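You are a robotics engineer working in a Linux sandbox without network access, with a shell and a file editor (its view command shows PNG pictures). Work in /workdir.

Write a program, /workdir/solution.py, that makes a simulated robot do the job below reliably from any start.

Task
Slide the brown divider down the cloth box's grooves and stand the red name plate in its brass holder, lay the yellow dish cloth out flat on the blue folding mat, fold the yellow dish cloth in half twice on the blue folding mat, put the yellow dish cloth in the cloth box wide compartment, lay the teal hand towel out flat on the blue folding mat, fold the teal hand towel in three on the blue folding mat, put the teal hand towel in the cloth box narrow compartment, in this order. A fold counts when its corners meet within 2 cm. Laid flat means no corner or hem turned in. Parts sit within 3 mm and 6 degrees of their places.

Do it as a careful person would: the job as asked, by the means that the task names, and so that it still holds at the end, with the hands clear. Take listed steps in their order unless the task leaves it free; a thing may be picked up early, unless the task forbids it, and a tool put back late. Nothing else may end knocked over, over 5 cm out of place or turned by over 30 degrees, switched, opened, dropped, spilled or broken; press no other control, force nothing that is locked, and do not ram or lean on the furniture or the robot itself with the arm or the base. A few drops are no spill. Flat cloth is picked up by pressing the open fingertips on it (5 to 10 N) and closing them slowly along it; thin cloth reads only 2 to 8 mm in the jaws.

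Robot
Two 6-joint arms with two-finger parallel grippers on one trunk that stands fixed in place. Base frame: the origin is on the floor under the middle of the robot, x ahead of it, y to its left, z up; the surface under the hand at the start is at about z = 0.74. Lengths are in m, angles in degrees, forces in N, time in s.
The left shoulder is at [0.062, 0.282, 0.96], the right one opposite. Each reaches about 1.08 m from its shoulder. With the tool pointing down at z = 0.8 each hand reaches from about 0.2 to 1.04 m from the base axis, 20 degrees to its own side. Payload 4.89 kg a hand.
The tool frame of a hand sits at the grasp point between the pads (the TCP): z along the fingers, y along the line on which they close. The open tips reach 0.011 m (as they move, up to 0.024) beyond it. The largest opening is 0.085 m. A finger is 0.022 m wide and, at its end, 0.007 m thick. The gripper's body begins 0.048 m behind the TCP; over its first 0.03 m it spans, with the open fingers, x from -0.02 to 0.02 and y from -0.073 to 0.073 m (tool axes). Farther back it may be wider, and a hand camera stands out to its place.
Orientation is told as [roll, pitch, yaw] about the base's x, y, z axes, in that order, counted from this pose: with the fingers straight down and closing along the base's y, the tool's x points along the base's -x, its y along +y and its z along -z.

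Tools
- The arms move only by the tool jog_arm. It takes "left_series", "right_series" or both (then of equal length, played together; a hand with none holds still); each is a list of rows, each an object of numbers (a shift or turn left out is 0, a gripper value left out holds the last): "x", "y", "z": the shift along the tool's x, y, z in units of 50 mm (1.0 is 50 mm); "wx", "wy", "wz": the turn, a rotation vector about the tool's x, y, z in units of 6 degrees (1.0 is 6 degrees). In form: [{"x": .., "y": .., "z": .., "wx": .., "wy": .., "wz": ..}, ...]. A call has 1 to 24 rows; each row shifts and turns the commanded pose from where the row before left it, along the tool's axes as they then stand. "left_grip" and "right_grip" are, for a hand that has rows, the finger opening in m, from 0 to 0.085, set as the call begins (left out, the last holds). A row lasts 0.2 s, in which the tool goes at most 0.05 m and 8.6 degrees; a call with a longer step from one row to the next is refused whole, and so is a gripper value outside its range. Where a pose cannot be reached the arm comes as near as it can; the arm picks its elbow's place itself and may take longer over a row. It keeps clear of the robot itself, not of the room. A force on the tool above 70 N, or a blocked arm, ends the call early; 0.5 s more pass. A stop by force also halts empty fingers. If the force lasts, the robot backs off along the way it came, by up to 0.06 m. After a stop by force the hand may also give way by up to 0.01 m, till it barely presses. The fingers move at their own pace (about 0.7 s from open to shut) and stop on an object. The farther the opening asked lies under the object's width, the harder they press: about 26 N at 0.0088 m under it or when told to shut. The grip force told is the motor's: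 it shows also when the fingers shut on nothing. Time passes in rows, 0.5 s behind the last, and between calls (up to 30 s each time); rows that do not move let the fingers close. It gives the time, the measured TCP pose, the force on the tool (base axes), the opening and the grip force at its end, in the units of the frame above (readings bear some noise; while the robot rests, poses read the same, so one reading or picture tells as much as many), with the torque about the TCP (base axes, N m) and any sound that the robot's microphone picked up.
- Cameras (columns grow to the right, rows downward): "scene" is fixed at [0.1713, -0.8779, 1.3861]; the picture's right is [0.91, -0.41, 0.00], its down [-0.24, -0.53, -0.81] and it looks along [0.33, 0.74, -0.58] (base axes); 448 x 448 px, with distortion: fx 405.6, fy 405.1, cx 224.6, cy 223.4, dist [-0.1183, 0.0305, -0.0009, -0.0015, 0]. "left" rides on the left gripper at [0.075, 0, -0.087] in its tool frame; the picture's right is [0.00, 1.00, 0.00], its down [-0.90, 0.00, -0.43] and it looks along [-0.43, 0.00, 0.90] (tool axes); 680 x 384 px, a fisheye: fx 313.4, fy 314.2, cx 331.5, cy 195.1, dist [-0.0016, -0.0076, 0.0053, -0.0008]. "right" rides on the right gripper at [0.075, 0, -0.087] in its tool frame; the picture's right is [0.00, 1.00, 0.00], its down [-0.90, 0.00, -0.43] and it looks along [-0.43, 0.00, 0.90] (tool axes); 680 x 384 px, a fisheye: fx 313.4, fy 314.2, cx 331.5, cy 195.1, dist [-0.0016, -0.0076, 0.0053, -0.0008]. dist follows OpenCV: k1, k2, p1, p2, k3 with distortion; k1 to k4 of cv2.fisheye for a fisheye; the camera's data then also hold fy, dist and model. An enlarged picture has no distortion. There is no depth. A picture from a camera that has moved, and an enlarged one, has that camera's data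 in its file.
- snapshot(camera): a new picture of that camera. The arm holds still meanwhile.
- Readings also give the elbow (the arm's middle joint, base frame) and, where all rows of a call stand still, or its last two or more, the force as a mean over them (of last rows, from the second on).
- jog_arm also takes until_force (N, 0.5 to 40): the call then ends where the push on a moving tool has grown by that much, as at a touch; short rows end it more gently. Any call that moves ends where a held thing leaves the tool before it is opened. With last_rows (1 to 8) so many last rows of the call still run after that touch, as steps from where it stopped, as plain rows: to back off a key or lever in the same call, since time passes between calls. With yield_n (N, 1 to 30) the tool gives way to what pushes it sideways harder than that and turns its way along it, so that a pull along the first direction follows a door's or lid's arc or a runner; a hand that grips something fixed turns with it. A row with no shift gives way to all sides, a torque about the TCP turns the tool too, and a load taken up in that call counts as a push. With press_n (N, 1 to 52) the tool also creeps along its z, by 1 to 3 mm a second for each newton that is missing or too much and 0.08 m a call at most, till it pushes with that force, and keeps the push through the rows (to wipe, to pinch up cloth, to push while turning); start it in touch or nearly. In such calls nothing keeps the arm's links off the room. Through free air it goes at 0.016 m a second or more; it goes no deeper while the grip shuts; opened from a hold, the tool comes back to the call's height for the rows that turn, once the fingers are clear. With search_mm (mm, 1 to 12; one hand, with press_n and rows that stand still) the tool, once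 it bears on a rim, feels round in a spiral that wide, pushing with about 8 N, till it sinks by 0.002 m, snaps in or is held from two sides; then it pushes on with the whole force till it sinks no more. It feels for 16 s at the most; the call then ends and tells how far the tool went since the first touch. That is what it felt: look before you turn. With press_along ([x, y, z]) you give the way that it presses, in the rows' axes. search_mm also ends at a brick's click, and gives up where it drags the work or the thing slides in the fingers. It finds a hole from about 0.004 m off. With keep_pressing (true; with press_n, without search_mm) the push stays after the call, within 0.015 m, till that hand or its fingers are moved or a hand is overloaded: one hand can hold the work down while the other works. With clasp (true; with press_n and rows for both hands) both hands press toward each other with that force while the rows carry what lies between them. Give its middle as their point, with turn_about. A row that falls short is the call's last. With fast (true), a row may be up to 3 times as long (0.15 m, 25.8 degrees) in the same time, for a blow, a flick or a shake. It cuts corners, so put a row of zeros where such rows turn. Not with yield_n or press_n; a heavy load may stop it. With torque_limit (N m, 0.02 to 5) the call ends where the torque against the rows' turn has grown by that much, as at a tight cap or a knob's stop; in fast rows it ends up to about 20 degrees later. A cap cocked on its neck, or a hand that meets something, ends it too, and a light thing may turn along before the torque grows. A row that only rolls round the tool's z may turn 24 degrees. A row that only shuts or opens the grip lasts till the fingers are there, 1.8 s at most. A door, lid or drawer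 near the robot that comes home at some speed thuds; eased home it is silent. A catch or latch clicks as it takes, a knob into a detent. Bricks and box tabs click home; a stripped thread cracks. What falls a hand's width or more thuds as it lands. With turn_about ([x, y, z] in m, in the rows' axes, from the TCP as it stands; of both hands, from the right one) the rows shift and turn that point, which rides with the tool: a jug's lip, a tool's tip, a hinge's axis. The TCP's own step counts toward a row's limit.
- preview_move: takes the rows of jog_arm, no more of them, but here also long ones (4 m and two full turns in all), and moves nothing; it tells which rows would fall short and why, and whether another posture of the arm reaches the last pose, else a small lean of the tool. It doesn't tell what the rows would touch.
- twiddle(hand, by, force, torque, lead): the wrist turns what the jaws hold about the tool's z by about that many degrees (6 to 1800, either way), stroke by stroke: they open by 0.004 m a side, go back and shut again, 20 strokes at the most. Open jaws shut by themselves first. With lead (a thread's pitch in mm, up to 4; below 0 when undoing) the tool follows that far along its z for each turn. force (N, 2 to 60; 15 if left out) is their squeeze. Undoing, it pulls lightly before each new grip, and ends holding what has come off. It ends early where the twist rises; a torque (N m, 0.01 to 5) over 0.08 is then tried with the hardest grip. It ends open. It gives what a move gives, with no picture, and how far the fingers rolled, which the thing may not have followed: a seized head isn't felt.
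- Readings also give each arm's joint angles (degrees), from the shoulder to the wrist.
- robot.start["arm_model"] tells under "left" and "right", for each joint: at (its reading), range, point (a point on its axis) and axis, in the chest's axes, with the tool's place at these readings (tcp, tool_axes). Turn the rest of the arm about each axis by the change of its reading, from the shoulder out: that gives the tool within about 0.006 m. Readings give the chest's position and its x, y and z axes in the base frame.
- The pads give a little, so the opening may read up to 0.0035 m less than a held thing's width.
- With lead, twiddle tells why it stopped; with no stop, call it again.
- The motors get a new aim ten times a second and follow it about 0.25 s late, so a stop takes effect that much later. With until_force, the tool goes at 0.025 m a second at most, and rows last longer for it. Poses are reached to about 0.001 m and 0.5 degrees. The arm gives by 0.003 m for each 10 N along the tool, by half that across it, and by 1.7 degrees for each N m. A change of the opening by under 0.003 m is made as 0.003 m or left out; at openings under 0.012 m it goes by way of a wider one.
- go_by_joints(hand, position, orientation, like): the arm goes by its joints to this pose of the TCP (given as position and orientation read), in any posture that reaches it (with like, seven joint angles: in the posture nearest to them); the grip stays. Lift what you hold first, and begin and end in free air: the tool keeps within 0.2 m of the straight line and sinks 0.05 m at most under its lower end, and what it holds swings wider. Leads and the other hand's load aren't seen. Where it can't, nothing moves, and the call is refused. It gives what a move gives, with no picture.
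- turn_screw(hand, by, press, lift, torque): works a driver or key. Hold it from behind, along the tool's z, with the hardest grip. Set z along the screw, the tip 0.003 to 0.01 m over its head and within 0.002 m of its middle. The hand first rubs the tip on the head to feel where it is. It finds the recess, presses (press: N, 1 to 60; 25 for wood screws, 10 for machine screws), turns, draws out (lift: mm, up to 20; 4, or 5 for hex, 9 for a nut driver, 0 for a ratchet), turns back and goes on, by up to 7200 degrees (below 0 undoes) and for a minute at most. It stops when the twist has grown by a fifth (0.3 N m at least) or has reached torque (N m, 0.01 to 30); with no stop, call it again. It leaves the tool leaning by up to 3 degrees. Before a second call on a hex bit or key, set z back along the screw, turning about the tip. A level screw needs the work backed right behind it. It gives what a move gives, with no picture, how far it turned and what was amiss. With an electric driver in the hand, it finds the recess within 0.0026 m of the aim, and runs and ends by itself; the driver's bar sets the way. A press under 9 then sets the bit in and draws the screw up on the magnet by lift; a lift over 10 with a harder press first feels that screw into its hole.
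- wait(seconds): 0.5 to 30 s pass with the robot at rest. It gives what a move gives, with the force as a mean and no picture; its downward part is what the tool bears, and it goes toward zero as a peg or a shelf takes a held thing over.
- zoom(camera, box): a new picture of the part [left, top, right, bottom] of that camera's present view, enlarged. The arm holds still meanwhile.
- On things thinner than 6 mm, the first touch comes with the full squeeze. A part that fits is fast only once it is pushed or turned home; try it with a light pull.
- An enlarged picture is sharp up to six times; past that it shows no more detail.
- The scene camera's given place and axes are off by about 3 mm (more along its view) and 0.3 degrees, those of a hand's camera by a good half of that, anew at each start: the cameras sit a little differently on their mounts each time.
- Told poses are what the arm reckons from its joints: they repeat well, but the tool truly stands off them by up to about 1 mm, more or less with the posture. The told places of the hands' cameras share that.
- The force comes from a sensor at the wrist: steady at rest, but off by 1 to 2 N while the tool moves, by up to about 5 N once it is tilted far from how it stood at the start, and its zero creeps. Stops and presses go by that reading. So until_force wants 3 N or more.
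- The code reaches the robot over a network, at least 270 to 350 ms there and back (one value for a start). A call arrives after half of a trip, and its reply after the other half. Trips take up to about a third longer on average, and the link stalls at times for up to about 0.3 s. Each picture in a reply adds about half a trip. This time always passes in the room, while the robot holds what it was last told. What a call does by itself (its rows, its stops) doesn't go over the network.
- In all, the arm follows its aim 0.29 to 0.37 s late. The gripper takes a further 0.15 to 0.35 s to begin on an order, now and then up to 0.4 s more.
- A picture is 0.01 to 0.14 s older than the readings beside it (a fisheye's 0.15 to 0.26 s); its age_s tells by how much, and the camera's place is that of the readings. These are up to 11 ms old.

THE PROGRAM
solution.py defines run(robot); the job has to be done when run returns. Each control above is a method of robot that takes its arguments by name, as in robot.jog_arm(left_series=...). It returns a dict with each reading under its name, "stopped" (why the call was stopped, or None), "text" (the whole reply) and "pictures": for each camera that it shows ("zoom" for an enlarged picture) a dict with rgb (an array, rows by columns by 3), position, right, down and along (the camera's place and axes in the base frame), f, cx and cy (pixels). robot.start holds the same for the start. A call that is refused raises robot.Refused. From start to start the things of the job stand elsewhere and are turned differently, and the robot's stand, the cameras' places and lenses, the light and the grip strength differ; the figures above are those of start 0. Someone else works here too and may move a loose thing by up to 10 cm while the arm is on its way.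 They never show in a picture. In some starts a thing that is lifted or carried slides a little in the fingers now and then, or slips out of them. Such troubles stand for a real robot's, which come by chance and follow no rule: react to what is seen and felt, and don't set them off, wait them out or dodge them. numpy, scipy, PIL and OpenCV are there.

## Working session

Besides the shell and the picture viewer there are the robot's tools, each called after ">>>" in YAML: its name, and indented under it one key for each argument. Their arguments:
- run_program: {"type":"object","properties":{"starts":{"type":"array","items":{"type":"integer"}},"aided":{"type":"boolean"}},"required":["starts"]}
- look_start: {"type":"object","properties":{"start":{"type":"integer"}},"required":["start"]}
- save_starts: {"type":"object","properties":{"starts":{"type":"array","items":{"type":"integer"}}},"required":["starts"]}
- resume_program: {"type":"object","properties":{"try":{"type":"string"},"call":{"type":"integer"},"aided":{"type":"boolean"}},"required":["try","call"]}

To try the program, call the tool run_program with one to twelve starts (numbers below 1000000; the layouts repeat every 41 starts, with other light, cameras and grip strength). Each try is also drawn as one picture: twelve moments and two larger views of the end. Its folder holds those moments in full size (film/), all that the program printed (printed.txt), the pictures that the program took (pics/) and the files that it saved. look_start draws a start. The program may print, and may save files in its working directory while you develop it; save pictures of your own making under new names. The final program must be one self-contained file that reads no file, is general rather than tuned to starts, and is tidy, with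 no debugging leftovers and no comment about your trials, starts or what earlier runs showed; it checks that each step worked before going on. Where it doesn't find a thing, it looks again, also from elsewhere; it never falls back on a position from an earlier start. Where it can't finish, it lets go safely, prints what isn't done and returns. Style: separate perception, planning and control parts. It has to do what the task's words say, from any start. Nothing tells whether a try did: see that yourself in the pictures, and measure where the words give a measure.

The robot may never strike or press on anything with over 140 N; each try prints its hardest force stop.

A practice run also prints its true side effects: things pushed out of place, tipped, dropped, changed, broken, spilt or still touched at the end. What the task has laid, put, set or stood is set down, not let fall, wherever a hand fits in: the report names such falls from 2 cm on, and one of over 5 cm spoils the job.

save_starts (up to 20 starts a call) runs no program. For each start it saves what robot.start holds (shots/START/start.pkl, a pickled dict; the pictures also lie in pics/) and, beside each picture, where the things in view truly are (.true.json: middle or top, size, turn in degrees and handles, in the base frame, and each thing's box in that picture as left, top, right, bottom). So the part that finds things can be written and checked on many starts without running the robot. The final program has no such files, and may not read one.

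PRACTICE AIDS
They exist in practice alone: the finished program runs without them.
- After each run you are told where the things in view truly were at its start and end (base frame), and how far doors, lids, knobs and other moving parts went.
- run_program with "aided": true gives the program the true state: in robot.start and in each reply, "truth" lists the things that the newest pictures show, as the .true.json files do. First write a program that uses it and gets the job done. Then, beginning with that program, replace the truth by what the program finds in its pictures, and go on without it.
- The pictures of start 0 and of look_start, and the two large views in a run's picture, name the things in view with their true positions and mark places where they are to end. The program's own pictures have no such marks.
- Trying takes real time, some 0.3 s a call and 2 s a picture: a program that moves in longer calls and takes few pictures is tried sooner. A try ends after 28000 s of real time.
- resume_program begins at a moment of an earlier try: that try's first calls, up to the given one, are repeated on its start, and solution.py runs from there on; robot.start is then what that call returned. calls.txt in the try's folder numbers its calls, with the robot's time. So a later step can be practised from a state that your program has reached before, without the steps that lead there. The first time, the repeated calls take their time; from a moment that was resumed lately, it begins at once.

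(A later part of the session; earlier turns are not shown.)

```bash
cd /workdir && wc -l src/*.py && cat src/42_job_cloth.py
```

```text
   190 src/00_head.py
   134 src/10_camera.py
    57 src/11_edges.py
    53 src/12_mat.py
   183 src/13_parts.py
   240 src/16_cloth.py
   227 src/20_plan_arm.py
   116 src/22_plan_parts.py
   325 src/26_plan_cloth.py
   142 src/30_control.py
    78 src/31_part_hands.py
   138 src/32_cloth_hands.py
    90 src/40_bench.py
    88 src/41_job_parts.py
   209 src/42_job_cloth.py
    25 src/50_run.py
  2295 total

FOLD_TOLERANCES = (0.015, 0.015, 0.017, 0.018, 0.02, 0.03)


class ClothJob:
    """Lays one cloth flat, folds it and stows it, looking at it after every move."""
    cloth = wide = parts = stowing = least_stowed = None

    def __init__(self, bench, waiting=None):
        self.bench, self.rig, self.mat, self.waiting = bench, bench.rig, bench.mat, waiting
        self.hands = ClothHands(bench.rig)
        self.site = Rect(bench.mat.world([0.0, -0.012]), np.full(2, self.cloth.side), bench.mat.yaw)
        self.shape = self.neighbour = None
        self.loose_way = self.site.axes[0]
        self.tolerance = 0.0

    def finish(self):
        self.look(self.mat.world([0.08, 0.25]))
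        for attempt, self.tolerance in enumerate(FOLD_TOLERANCES):
            if attempt:
                self.begin_anew()
            self.flatten()
            if self.fold() and self.stow():
                return
        raise StepFailed(f"the {self.cloth.name} does not lie neatly folded in its compartment")

    def look(self, likely=None):
        bench = self.bench
        self.shape = bench.find_cloth(self.cloth, self.site.centre if likely is None else likely)
        self.neighbour = spot_cloth(self.waiting, bench.overview, self.mat, bench.box) if self.waiting else None

    def assign(self, tracks):
        return assign_hands(tracks, self.rig.parking, self.rig.obstacles)

    def handle(self, tracks, speed, **pinching):
        """Pinch the cloth, follow the tracks and let go. Tells whether that worked; None if out of reach."""
        path = self.assign(tracks)
        if path is None:
            return None
        path = self.hands.pinch(path, **pinching)
        if path and self.hands.lay(path, speed):
            return True
        self.hands.put_down(self.mat)
        return False

    # Laying flat

    def flatten(self):
        tried, areas, near_misses = [], [0.0, 0.0], 0
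        for _ in range(16):
            if self.lies_smooth() if near_misses < 4 else self.lies_flat(0.013):
                return
            self.clear_site()
            areas.append(self.shape.area / self.cloth.side ** 2)
            near_misses += areas[-1] > 0.92
            stuck = areas[-1] < 0.55 and max(areas[-2:]) < areas[-3] + 0.03
            if stuck:
                areas = [0.0, 0.0]
            tried = self.lift_and_lay(tried, stuck)
            self.look()
            self.smooth()
        if not self.lies_flat(0.013):
            raise StepFailed(f"the {self.cloth.name} does not lie flat")

    def lies_smooth(self):
        """Whether the cloth lies flat with its far corners, which end on top of the fold, well down."""
        sheet = self.shape.sheet
        return self.lies_flat(0.008) and max(map(self.shape.rise, sheet.ends(sheet.side_facing(self.site.axes[0])))) < 0.0065

    def lies_flat(self, longest_flap):
        return (self.shape.area > 0.95 * self.cloth.side ** 2 and self.mat.overhang(self.shape.outline).max() < 0.004
                and all(length < longest_flap for length, _, _ in turned_in_flaps(self.cloth, self.shape)))

    def clear_site(self):
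        """Move the cloth that waits its turn aside if it has got onto the site."""
        if self.neighbour is None or self.site.overhang(self.neighbour).min() > 0.0:
            return
        shape = self.bench.find_cloth(self.waiting, self.neighbour.mean(axis=0))
        for track in clearing_tracks(self.waiting, shape, self.site, self.mat.world([0.15, 0.42]), self.shape.outline):
            if self.handle([track], 0.15) is not None:
                break
        self.look(self.shape.centre)

    def lift_and_lay(self, tried, one_handed):
        """Lift the cloth by the most promising pinches not yet tried, and lay it down again."""
        for pinches in lifting_options(self.cloth, self.shape, one_handed, self.neighbour):
            if any(len(old) == len(pinches) and all(min(distance(p.point, q.point) for q in old) < 0.015 for p in pinches)
                   for old in tried):
                continue
            laid = self.draw_out(pinches[0]) if len(pinches) == 1 else self.spread(pinches)
            if laid is not None:
                return [] if laid else tried + [pinches]
        raise StepFailed(f"the {self.cloth.name} offers no edge to take it by")

    def draw_out(self, pinch):
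        return self.handle([dragging_track(self.cloth, pinch, self.site)], 0.2, force=CREEP_FORCE if pinch.one_sided else PINCH_FORCE)

    def spread(self, pinches):
        """Hang the cloth between both hands and lay it down turned over. Tells whether that worked; None if out of reach."""
        hands, path = self.hands, self.assign(hanging_tracks(self.cloth, pinches, self.site))
        if path is None:
            return None
        path = hands.pinch(path, dig=True)
        if path and hands.carry(path) and hands.stretch(1.41 * self.cloth.side):
            laying = laying_path(self.cloth, pinches, {hand: self.rig.pose(hand) for hand in HANDS}, self.site)
            if hands.lay(laying, 0.17):
                return True
        hands.put_down(self.mat)
        return False

    def smooth(self):
        """Lay down the corners and hems that stand up on a nearly flat cloth."""
        tried = []
        while len(tried) < 3 and self.shape.area > 0.9 * self.cloth.side ** 2 and not self.lies_flat(0.008):
            flaps = [flap for flap in turned_in_flaps(self.cloth, self.shape)
                     if flap[0] < 0.03 and all(distance(flap[1], place) > 0.07 for place in tried)
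                     and np.linalg.norm(self.shape.sheet.corners - flap[1], axis=1).min() < 0.04]
            path = flaps and self.assign([smoothing_track(self.cloth, *flaps[0])])
            if not path or not self.rig.travel(path[0], grip=CLASP_OPENING):
                return
            tried.append(flaps[0][1])
            self.hands.uncurl(path, most=0.003)
            self.look()

    # Folding and stowing

    def fold(self):
        raise NotImplementedError

    def is_folded(self, parts):
        return corner_gap(self.cloth, self.shape, parts) < self.tolerance

    def stow(self):
        """Tells whether the cloth ends folded in its compartment."""
        for _ in range(3):
            sheet, space = self.shape.sheet, compartment(self.bench.find_box(), self.wide)
            if self.handle(self.stowing(sheet, space), 0.1, least=self.least_stowed):
                space = compartment(self.bench.find_box(), self.wide)
                self.look(space.centre)
                self.square_up(space)
                return self.is_folded(self.parts) and space.overhang(self.shape.outline).max() < 0.003
            self.look()
            if not self.is_folded(self.parts):
                break
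        return False

    def square_up(self, space):
        """Set right what has shifted on the way into the compartment."""

    def begin_anew(self):
        if self.shape.area < MOSTLY_OPEN * self.cloth.side ** 2:
            self.unfold()
        elif self.lies_flat(0.008):
            self.lift_and_lay([], one_handed=False)
            self.look()
        self.smooth()

    def unfold(self):
        """Undo a poor fold by lifting the cloth by its top layer."""
        for turn in range(4):
            drawn = self.draw_out(unfolding_pinches(self.shape, self.loose_way)[turn])
            if drawn is not None:
                self.look(None if drawn else self.shape.centre)
            if drawn:
                return


class DishClothJob(ClothJob):
    cloth, wide, parts = DISH_CLOTH, True, (2, 2)
    stowing, least_stowed = staticmethod(drawing_in), FOUR_PLIES

    def fold(self):
        """Tells whether the cloth ends folded in half twice."""
        ahead, left = self.site.axes
        self.loose_way = left - ahead
        for _ in range(2):
            if self.lies_flat(0.013):
                self.flip(-left, layers=1)
        for _ in range(2):
            if self.is_folded((1, 2)):
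                self.flip(ahead, layers=2)
        return self.is_folded(self.parts)

    def flip(self, facing, layers):
        """Lay the side that faces that way over the cloth."""
        self.handle(flipping(self.cloth, self.shape, self.shape.sheet.side_facing(facing), layers), 0.15)
        self.look()


class HandTowelJob(ClothJob):
    cloth, wide, parts = HAND_TOWEL, False, (1, 3)
    stowing, least_stowed = staticmethod(lifting_in), TWO_PLIES

    def fold(self):
        """Tells whether the towel ends folded in three."""
        for _ in range(2):
            if self.lies_flat(0.013):
                sheet = self.shape.sheet
                self.handle(pleating(self.cloth, sheet, sheet.side_facing(self.site.axes[0])), 0.12, force=PINCH_FORCE)
                self.look()
        return self.is_folded(self.parts)

    def square_up(self, space):
        for _ in range(2):
            strokes = squaring_strokes(self.cloth, self.shape.sheet, space)
            path = strokes and self.assign(strokes)
            if path:
                self.hands.stroke(path)
                self.look(space.centre)
```

```bash
cd /workdir && cat src/26_plan_cloth.py
```

```text
# =============================================================================
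# Planning: cloth
# =============================================================================

LAYER = 0.0013                        # thickness of one layer of cloth
PINCH_OPENING, CLASP_OPENING, GATHERED = 0.048, 0.046, 0.013
CREASE_BITE, CREASE_ROLL = 0.022, 0.014
CORNER_INSET = FINGER_HALF_WIDTH + 0.005
CLASPED = 0.012                       # so much of a clasped hem is in the jaws
TIGHTENING = 0.005                    # a pleat is drawn so far past the hem, to set its lower crease
OFF_MIDDLE = 0.02                     # a doubled side is taken so much nearer to its loose corners
TOP_THIRD = 0.308                     # share of a pleated cloth that its top layer takes
LAYING_LEAN = 25.0
LEAST_PINCH_GAP = 0.10
MOSTLY_OPEN = 0.66                    # share of the cloth's area


@dataclass
class Pinch:
    """The fingertips gather a ridge of cloth at `point` as they shut along `across`.

    In a one-sided pinch the inner finger, to which `across` points, stays where it is.
    """
    point: np.ndarray
    across: np.ndarray
    opening: float = PINCH_OPENING
    layers: int = 1
    one_sided: bool = False
    step: float = 0.0         # the outer fingertip stands so much lower than the inner one
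    roll: float = 0.0         # the pressing hand draws the top so far inward before it shuts

    @classmethod
    def at_edge(cls, edge, inward, bite, layers=1, roll=0.0):
        """The outer finger comes down beside the cloth and sweeps all layers up against the inner one."""
        return cls(edge + (bite + roll - 0.005) * inward, inward, bite + roll + 0.008, layers, True, 0.0007 * layers, roll=roll)

    @classmethod
    def on_line(cls, point, inward, bite):
        """Both fingers stand on the cloth and raise a ridge whose top is at that point."""
        return cls(point + (bite / 2 - 0.004) * inward, inward, bite + 0.002, one_sided=True)

    @property
    def yaw(self):
        return bearing(self.across) + 90.0

    @property
    def poses(self):
        """The hand as it hovers, lands, begins to shut and has gathered the cloth."""
        shut = replace(self.held(self.point, self.layers * LAYER), opening=GATHERED)
        opened = replace(shut, opening=self.opening)
        if self.one_sided:
            lean = -np.degrees(self.step / self.opening) * self.across
            opened = replace(opened.shifted((0.005 - self.opening / 2) * self.across), lean=lean)
            shut = replace(shut, lean=lean - 2.2 * self.across)
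        landed = opened.shifted(-self.roll * self.across)
        return [landed.shifted(z=0.005), landed, opened, shut]

    def touches(self, outline):
        """Whether an open finger would come down on what lies within the outline."""
        middle = self.poses[1].tip[:2]
        return outside(outline, [middle + way * (self.opening + FINGERTIP) / 2 * self.across for way in (1, -1)]).min() < 0.015

    def held(self, xy, height, turn=0.0):
        return Pose(at_height(xy, MAT_Z + height), self.yaw + turn)


def vertex_pinch(cloth, vertex, toward):
    """A pinch at a vertex, across the leg that points most nearly toward a place."""
    if not 68.0 < vertex.angle < 125.0:
        return Pinch.at_edge(vertex.point, vertex.inward, cloth.bite)
    way = int(np.argmax([leg @ (toward - vertex.point) for leg in vertex.legs]))
    inset = CORNER_INSET + 0.01 * ramp(vertex.angle, 88.0, 68.0)
    return Pinch.at_edge(vertex.point + inset * vertex.legs[way], left_of(vertex.legs[way]) * (1, -1)[way], cloth.bite)


def facing_offsets(sheet, side, inset):
    """For both ends of a side: the offset from its middle, and that of the place across from it on the opposite side."""
    return [(end * (sheet.lengths[side] / 2 - inset), -end * (sheet.lengths[side - 2] / 2 - inset)) for end in (-1, 1)]


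def opening_pairs(cloth, shape):
    """Pairs of pinches by which the lifted cloth should fall more open, as (merit, pinches)."""
    options = []
    count = len(shape.outline)
    for vertex, way in product(shape.vertices, (1, -1)):
        steps = shape.edge_end(vertex, way)
        end = (vertex.index + way * steps) % count
        rim = shape.rim.take(vertex.index + way * np.arange(min(steps, 80)), mode="wrap")
        hem = vertex.cornerness * (0.4 + 0.6 * ramp(np.median(rim), 0.014, 0.006))
        length = distance(vertex.point, shape.outline[end])
        if length > cloth.side + 0.015:
            continue
        mates = [v for v in shape.vertices if abs(wrap(v.index - end, period=count)) < 8]
        if mates:
            merit = hem * (1.0 + 2.0 * ramp(length, 0.1, cloth.side) + mates[0].cornerness)
            mate = vertex_pinch(cloth, mates[0], vertex.point)
        else:
            end = (end - way * 20) % count
            merit = hem * (1.0 + 2.0 * ramp(length - 0.02, 0.1, cloth.side))
            mate = Pinch.at_edge(shape.outline[end], shape.inward[end], cloth.bite)
        options.append((merit, [vertex_pinch(cloth, vertex, shape.outline[end]), mate]))
    for first, second in combinations(shape.vertices, 2):
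        length = distance(first.point, second.point)
        merit = sum(0.4 * v.cornerness + 0.15 * ramp(v.blunt, 0.005, 0.002) for v in (first, second))
        merit += 0.4 * ramp(length, 0.1, 0.3)
        if length < cloth.side + 0.015:
            merit += 1.2 * first.cornerness * second.cornerness
        options.append((merit, [vertex_pinch(cloth, first, second.point), vertex_pinch(cloth, second, first.point)]))
    return options


def hem_pairs(cloth, shape):
    """Pairs of pinches at the ends of each side of a cloth that lies mostly open, as (merit, pinches)."""
    corners = [min(shape.vertices, key=lambda v: distance(v.point, corner) - 0.03 * v.cornerness + 4 * v.blunt)
               for corner in shape.bounds.corners()]
    options = []
    for first, second in zip(corners, corners[1:] + corners[:1]):
        merit = 3.0 * ramp(distance(first.point, second.point), 0.7 * cloth.side, 0.97 * cloth.side)
        ahead = unit(second.point - first.point)[1]
        merit += first.cornerness + second.cornerness + 0.3 * abs(ahead) + 0.2 * ahead
        options.append((merit, [vertex_pinch(cloth, first, second.point), vertex_pinch(cloth, second, first.point)]))
    return options


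def triangle_pairs(cloth, shape):
    """For a cloth folded along a diagonal: an end of the fold, and the upper of the two corners opposite it."""
    first, second = max(combinations(shape.vertices, 2), key=lambda pair: distance(pair[0].point, pair[1].point))
    if distance(first.point, second.point) < 1.1 * cloth.side:
        return []
    options = []
    for apex, end in product(shape.vertices, (first, second)):
        if min(distance(apex.point, first.point), distance(apex.point, second.point)) > 0.6 * cloth.side:
            upper = Pinch(apex.point + (PINCH_OPENING / 2 + 0.016) * apex.inward, apex.inward, layers=2)
            options.append((4.5 * apex.cornerness, [upper, vertex_pinch(cloth, end, apex.point)]))
    return options


def lifting_options(cloth, shape, one_handed, keep_off):
    """Sets of one or two pinches to lift a cloth by and lay it down more open, the most promising first."""
    if shape.area > MOSTLY_OPEN * cloth.side ** 2:
        pairs = hem_pairs(cloth, shape)
    else:
        pairs = opening_pairs(cloth, shape) + triangle_pairs(cloth, shape)
    options = [(merit, pinches) for merit, pinches in pairs
               if distance(pinches[0].point, pinches[1].point) >= LEAST_PINCH_GAP and not one_handed]
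    options += [(0.5 * vertex.cornerness + 0.1 * ramp(vertex.blunt, 0.005, 0.002),
                 [Pinch.at_edge(vertex.point, vertex.inward, cloth.bite)]) for vertex in shape.vertices]
    return [pinches for _, pinches in sorted(options, key=lambda option: -option[0])
            if keep_off is None or not any(pinch.touches(keep_off) for pinch in pinches)]


def vault(pose, xy, z, lean=(0.0, 0.0)):
    """From the pose to a place, over a hump that keeps the held cloth slack."""
    goal = Pose(at_height(xy, z), pose.yaw, pose.lean + lean)
    return [pose.toward(goal, share).shifted(z=0.3 * distance(pose.tip[:2], xy)) for share in (0.36, 0.64)] + [goal]


def slipping_off(track, way):
    """The track, and after it the pose to which the slackened fingers slip off what they held."""
    return track + [track[-1].shifted(0.018 * way, 0.012)]


def uncurling_track(pose, way, goal):
    """Clasp the hem that stands up at the pose, take it back till it is bent the other way, and lay it on the goal."""
    clasp = [replace(pose, opening=CLASP_OPENING), replace(pose, opening=GATHERED)]
    bent = vault(pose, pose.tip[:2] - 0.075 * way, pose.tip[2] + 0.021, LAYING_LEAN * way)
    return slipping_off(clasp + bent + vault(bent[-1], goal - CLASPED * way, pose.tip[2] + 0.011), way)


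def landing_track(cloth, pose, way, onward=0.01):
    """Set a pinched hem down at the pose, then take the curl out of it and lay it that much farther on."""
    hem = pose.tip[:2] + cloth.bite * way
    return [pose] + uncurling_track(pose.shifted((cloth.bite / 2 - 0.003) * way, -0.001), way, hem + onward * way)


def dragging_track(cloth, pinch, site):
    """Let the cloth hang from one pinch, then draw it across the site with its hollow side up."""
    turn = wrap(site.yaw - 90.0 - bearing(pinch.across), period=180.0)
    way = direction(bearing(pinch.across) + turn)
    places = [(-0.19, 1.27 * cloth.side), (-0.19, 1.1 * cloth.side), (0.08, 0.03), (0.11, 0.005)]
    *drawn, last = (pinch.held(site.world([-0.03, 0.0]) + along * way, height, turn) for along, height in places)
    return pinch.poses + [pinch.held(pinch.point, 0.18)] + drawn + landing_track(cloth, last, way)


def hanging_tracks(cloth, pinches, site):
    """Lift the cloth by two pinches till it hangs over the site, the hands side by side."""
    line = pinches[0].point - pinches[1].point
    middle = pinches[1].point + line / 2
    turn = wrap(site.yaw + 90.0 - bearing(line), period=180.0)
    height = cloth.side + 0.02
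    tracks = []
    for pinch, sign in zip(pinches, (1, -1)):
        twist = turn + wrap(bearing(line) - pinch.yaw, period=180.0)
        track = pinch.poses
        for share, z in ((0.0, 0.08), (0.25, 0.2), (0.5, height), (0.75, height), (1.0, height)):
            xy = middle + share * (site.world([-0.03, 0.0]) - middle)
            xy = xy + sign * np.linalg.norm(line) / 2 * direction(bearing(line) + share * turn)
            track.append(pinch.held(xy, z, share * twist))
        tracks.append(track)
    return tracks


def laying_path(cloth, pinches, hanging, site):
    """From hanging taut between the hands, draw the cloth down onto the site, the way that turns it over."""
    line = pinches[0].point - pinches[1].point
    way = np.copysign(1.0, -line[1] * left_of(line) @ sum(pinch.across for pinch in pinches))
    gap = distance(hanging["left"].tip, hanging["right"].tip) - 0.003
    middle = max(0.0, gap / 2 - 0.135)
    end = cloth.side / 2 - cloth.bite - 0.005
    profile = [(end - cloth.side - 0.015, cloth.side), (end - cloth.side - 0.005, cloth.side - 0.05), (end - 0.03, 0.024), (end, 0.005)]
    tracks = []
    for hand in HANDS:
        *drawn, last = (replace(hanging[hand], tip=at_height(site.world([way * x, middle + SIDE[hand] * gap / 2]), MAT_Z + z),
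                                opening=0.0) for x, z in profile)
        track = drawn + landing_track(cloth, last, way * site.axes[0])
        tracks.append([within_reach(hand, pose, spare=0.008) for pose in track])
    return [dict(zip(HANDS, poses)) for poses in zip(*tracks)]


def turned_in_flaps(cloth, shape):
    """Where a nearly flat cloth falls short of its square, as (how far, place on its outline, way out), corners first."""
    square = shape.sheet.full_square(cloth.side)
    border = np.concatenate([np.linspace(start, end, 6)[:-1] for start, end in zip(square, np.roll(square, -1, axis=0))])
    flaps = []
    for count, point in enumerate(border):
        index = np.linalg.norm(shape.outline - point, axis=1).argmin()
        crease, corner = shape.outline[index], count % 5 == 0
        length, way = distance(point, crease), unit(point - crease)
        if length < 0.006 or way @ shape.inward[index] > 0.0:
            continue
        if corner:
            crease = crease + left_of(way) * np.clip(left_of(way) @ (square.mean(axis=0) - crease) / 14, -0.01, 0.01)
        flaps.append((length + corner, (length, crease, way)))
    return [flap for _, flap in sorted(flaps, key=lambda flap: -flap[0])]


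def smoothing_track(cloth, length, crease, way):
    """Lay down a flap that stands up at the cloth's edge."""
    border = crease + length * way
    clasp = Pose(at_height(border - max(length, cloth.bite / 2) * way, MAT_Z + 0.004), bearing(way) + 90.0)
    return uncurling_track(clasp, way, border)


def flipping(cloth, shape, side, layers):
    """Lay a side over the cloth onto the opposite one: a single layer by its corners, a doubled one by its middle."""
    sheet, tracks = shape.sheet, []
    for offset, far_offset in facing_offsets(sheet, side, 0.03) if layers == 1 else [(OFF_MIDDLE, -OFF_MIDDLE)]:
        hem, far = sheet.hem(side, offset), sheet.hem(side + 2, far_offset)
        pinch = Pinch.at_edge(sheet.edge(side, offset), sheet.inward(side), cloth.bite, layers)
        way = unit(far - hem)
        landing = far + (0.003 * (layers - 1) - cloth.bite) * way
        ground = max(layers * LAYER, shape.height_near(landing + cloth.bite / 2 * way) - 0.003)
        *over, last = vault(pinch.held(pinch.point, layers * LAYER), landing, MAT_Z + ground + layers * LAYER + 0.0035)
        tracks.append(pinch.poses + over + landing_track(cloth, last, way, onward=0.0))
    return tracks


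def pleating(cloth, sheet, side):
    """Lift the line a third in from a side and lay it on the opposite hem, which folds the cloth in three."""
    tracks = []
    for offset, far_offset in facing_offsets(sheet, side, 0.028):
        hem, far = sheet.hem(side, offset), sheet.hem(side + 2, far_offset)
        way = unit(far - hem)
        pinch = Pinch.on_line(hem + TOP_THIRD * (far - hem), way, cloth.bite)
        over = vault(pinch.held(pinch.point, LAYER), far - cloth.bite / 2 * way, MAT_Z + 0.01, LAYING_LEAN * way)
        tracks.append(slipping_off(pinch.poses + over + [over[-1].shifted(TIGHTENING * way)], way))
    return tracks


def drawing_in(sheet, space):
    """Take a folded cloth by its last crease, and draw it round and in over the box's wall, trailing behind the hand."""
    side = sheet.side_facing(space.axes[0])
    pinch = Pinch.at_edge(sheet.edge(side), sheet.inward(side), CREASE_BITE, 4, CREASE_ROLL)
    wall, way = space.size[1] / 2, -space.axes[1]
    places = [(xy, 0.03) for xy in np.linspace(pinch.point, space.world([0.0, wall + 0.15]), 4)]
    places += [(space.world([0.0, y]), z) for y, z in ((wall + 0.09, 0.04), (wall + 0.03, 0.06), (wall - 0.03, 0.06),
                                                       (-0.05, 0.035), (-0.078, 0.013))]
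    track, tail = pinch.poses, pinch.point + 0.06 * pinch.across
    for xy, z in places:
        tail = xy + 0.06 * unit(tail - xy)
        track.append(pinch.held(xy, z, wrap(bearing(tail - xy) - bearing(pinch.across))))
    return [slipping_off(track[:-1] + [replace(track[-1], lean=LAYING_LEAN * way)], way)]


def lifting_in(sheet, space):
    """Take a pleated strip by its thick side, lift it, and draw it in crosswise over the wall, which keeps its layers together."""
    side, offsets = sheet.side_facing(space.axes[0]), (-0.088, 0.088)
    bite = float(np.clip(sheet.depth(side) - 0.053, 0.02, 0.028))
    pinches = [Pinch.at_edge(sheet.edge(side, offset), sheet.inward(side), bite, 3) for offset in offsets]
    turn = wrap(space.yaw - bearing(pinches[0].across), period=180.0)
    way = -direction(bearing(pinches[0].across) + turn)
    places = ((-0.07, 0.125), (-0.07, 0.085), (-0.03, 0.06), (0.004, 0.045), (0.023, 0.014))
    tracks = [pinch.poses + [pinch.held(pinch.point + 0.03 * pinch.across, 0.125)]
              + [pinch.held(space.world([0.0, 0.005]) + offset * left_of(way) + x * way, z, turn) for x, z in places]
              for pinch, offset in zip(pinches, offsets)]
    return [track + [replace(track[-1].shifted(-0.006 * way, 0.03), opening=0.026)] for track in tracks]


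def squaring_strokes(cloth, sheet, space):
    """Strokes that draw the upper crease of a stowed strip out over the bottom hem, at each end where that sticks out."""
    side, tracks = sheet.side_facing(-space.axes[0]), []
    for offset, far_offset in facing_offsets(sheet, side, 0.035):
        hem, inward = sheet.edge(side, offset), sheet.inward(side)
        lag = distance(hem, sheet.edge(side + 2, far_offset)) - TOP_THIRD * cloth.side
        end = Pose(at_height(hem + max(0.014, space.overhang(hem) + 0.017) * inward, BOX_FLOOR_Z + 3 * LAYER), bearing(inward))
        if 0.007 < lag < 0.03:
            tracks.append([end.shifted((lag + 0.002) * inward, 0.006), end, end.shifted(z=0.03)])
    return tracks


def unfolding_pinches(shape, loose_way):
    """Pinches of the top layer of a folded cloth, near its corners; first the one that lies farthest that way."""
    pinches = []
    for corner in sorted(shape.sheet.corners, key=lambda corner: -corner @ loose_way):
        inward = unit(shape.centre - corner)
        pinches.append(Pinch(corner + 0.06 * inward, inward, layers=4 + round((shape.z - MAT_Z) / LAYER)))
    return pinches


def clearing_tracks(cloth, shape, site, goal, keep_off):
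    """Tracks that each take the edge of a cloth away from the site, to the goal; the most urgent first."""
    depth = site.overhang(shape.outline)
    pinches = [Pinch.at_edge(shape.outline[k], shape.inward[k], cloth.bite) for k in np.argsort(depth)[::25]]
    return [pinch.poses + [pinch.held(xy, z) for xy, z in ((pinch.point, 0.1), ((pinch.point + goal) / 2, 0.15), (goal, 0.012), (goal, 0.04))]
            for pinch in pinches if not pinch.touches(keep_off)]
```

```bash
cd /workdir && cat src/32_cloth_hands.py
```

```text
PINCH_FORCE, CREEP_FORCE, STROKE_FORCE = 7.0, 5.0, 3.5
SLACK = 0.013
ONE_PLY, TWO_PLIES, FOUR_PLIES = 0.0008, 0.0018, 0.0027       # the least that these read in the jaws


class ClothHands:
    """Pinching, carrying and releasing cloth."""

    def __init__(self, rig):
        self.rig = rig

    def holding(self, hands, least=ONE_PLY):
        return all(least < self.rig.opening(hand) < GATHERED - 0.001 for hand in hands)

    def bear_down(self, hands, force):
        for rows in (5, 3, 3, 3):
            self.rig.hold(hands, rows=rows, press_n=force)
            if all(self.rig.force(hand)[2] > 0.6 * force for hand in hands):
                return

    def creep(self, poses, force, **options):
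        """Go to the poses without ceasing to press on the cloth."""
        rig = self.rig
        rig.move({hand: pose.at(rig.pose(hand).tip[2]) for hand, pose in poses.items()}, speed=0.02, press_n=force, **options)

    def gather(self, start, end, steps, force):
        """Work the pressing fingers from one pose and opening to the other."""
        for share in np.linspace(0.0, 1.0, steps + 1)[1:]:
            self.creep({hand: pose.toward(end[hand], share) for hand, pose in start.items()}, force,
                       grip={hand: pose.opening + share * (end[hand].opening - pose.opening) for hand, pose in start.items()})

    def shut(self, hands):
        if self.rig.hold(hands, grip=0.0):
            self.rig.shift(hands, z=0.002, grip=0.0)

    def pinch(self, path, least=ONE_PLY, force=CREEP_FORCE, dig=False):
        """Press the open fingers on the cloth and shut them slowly along it, as the path's first poses tell.

        Returns the rest of the path if each hand holds at least that much; else spreads the cloth out again.
        With `dig`, a hand that stays empty beside a full one tries once more, farther in.
        """
        rig, (hovering, landed, opened, shut, *onward) = self.rig, path
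        if not rig.travel(hovering, grip={hand: pose.opening for hand, pose in opened.items()}):
            return None
        self.bear_down(opened, force)
        if any(distance(landed[hand].tip, opened[hand].tip) > 0.002 for hand in opened):
            self.creep(opened, force)
        self.gather(opened, shut, 4, force)
        self.shut(opened)
        empty = [hand for hand in opened if not self.holding([hand])]
        if dig and len(empty) == 1 and len(opened) == 2:
            self.dig(empty[0], opened[empty[0]], shut[empty[0]])
        if self.holding(opened, least):
            return onward
        self.gather(shut, opened, 2, CREEP_FORCE)
        return None

    def dig(self, hand, opened, shut):
        rig = self.rig
        deeper = unit((shut.tip - opened.tip)[:2])
        rig.move({hand: replace(shut.shifted(0.006 * deeper, 0.008), lean=shut.lean - (shut.lean @ deeper) * deeper)})
        rig.hold([hand], grip=PINCH_OPENING)
        self.bear_down([hand], PINCH_FORCE)
        rig.hold([hand], grip=GATHERED, press_n=PINCH_FORCE)
        self.shut([hand])

    def carry(self, path, speed=0.2):
        """Follow the path; tells whether the cloth is still held at its end."""
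        stopped = self.rig.move(*path, speed=speed)
        return not stopped and self.holding(path[0])

    def stretch(self, widest):
        """Draw the hands apart till the cloth between them is taut."""
        poses = {hand: self.rig.pose(hand) for hand in HANDS}
        line = (poses["left"].tip - poses["right"].tip)[:2]
        shift = unit(line) * max(widest - np.linalg.norm(line), 0.0) / 2
        self.rig.move({hand: pose.shifted(SIDE[hand] * shift) for hand, pose in poses.items()},
                      speed=0.025, until_force=3.0)
        return self.holding(HANDS)

    def release(self, hands, opening=0.03):
        self.rig.hold(hands, grip=opening)

    def lay(self, path, speed):
        """Carry the cloth along the path, taking it anew where the fingers open. Tells whether it got there."""
        carried = list(takewhile(lambda poses: not any(pose.opening for pose in poses.values()), path[:-1]))
        if not (self.carry(carried[:1], speed) and self.carry(carried[1:], speed)):
            return False
        if len(carried) == len(path) - 1:
            self.slip_off(path[-1])
        else:
            self.release(path[0])
            self.uncurl(path[len(carried):], start=carried[-1])
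        return True

    def uncurl(self, path, most=GATHERED, start=None):
        """Shut the hovering fingers on a standing hem, take it along the path and slip off it.

        A hand whose end of the hem has lain down by itself holds that end in place meanwhile.
        """
        rig, (clasp, _, *bending, laid, off) = self.rig, path
        rig.move(clasp, speed=0.04, grip=CLASP_OPENING, start=start)
        for opening in ((CLASP_OPENING + GATHERED) / 2, GATHERED):
            rig.hold(clasp, grip=opening)
        self.shut(clasp)
        empty = {hand: pose for hand, pose in clasp.items() if not ONE_PLY < rig.opening(hand) < most}
        if len(empty) < len(clasp):
            down, up = ({hand: pose.shifted(z=z) for hand, pose in empty.items()} for z in (-0.0035, 0.005))
            rig.move(*({**poses, **down} for poses in (clasp, *bending)), {**laid, **up}, speed=0.12)
        self.slip_off({hand: replace(rig.pose(hand), tip=rig.pose(hand).tip + off[hand].tip - laid[hand].tip) for hand in clasp})

    def slip_off(self, poses):
        slack = {hand: self.rig.opening(hand) + SLACK for hand in poses}
        self.release(poses, slack)
        self.rig.move(poses, speed=0.06, grip={hand: max(pose.opening, slack[hand]) for hand, pose in poses.items()})

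    def stroke(self, path):
        """Press the shut fingertips lightly on the cloth and draw them along it."""
        start, end, off = path
        if self.rig.travel(start, grip=0.0):
            self.bear_down(start, STROKE_FORCE)
            self.creep(end, STROKE_FORCE)
            self.rig.move(off, speed=0.06)

    def put_down(self, mat):
        """Lay whatever a hand still holds down on the mat."""
        rig = self.rig
        hands = [hand for hand in HANDS if self.holding([hand])]
        if not hands:
            return
        middle = np.mean([rig.pose(hand).tip[:2] for hand in hands], axis=0)
        shift = mat.world(np.clip(mat.local(middle), -0.06, 0.06)) - middle
        rig.travel({hand: within_reach(hand, replace(rig.pose(hand).shifted(shift).at(MAT_Z + 0.02), lean=np.zeros(2)))
                    for hand in hands})
        self.release(hands)
```

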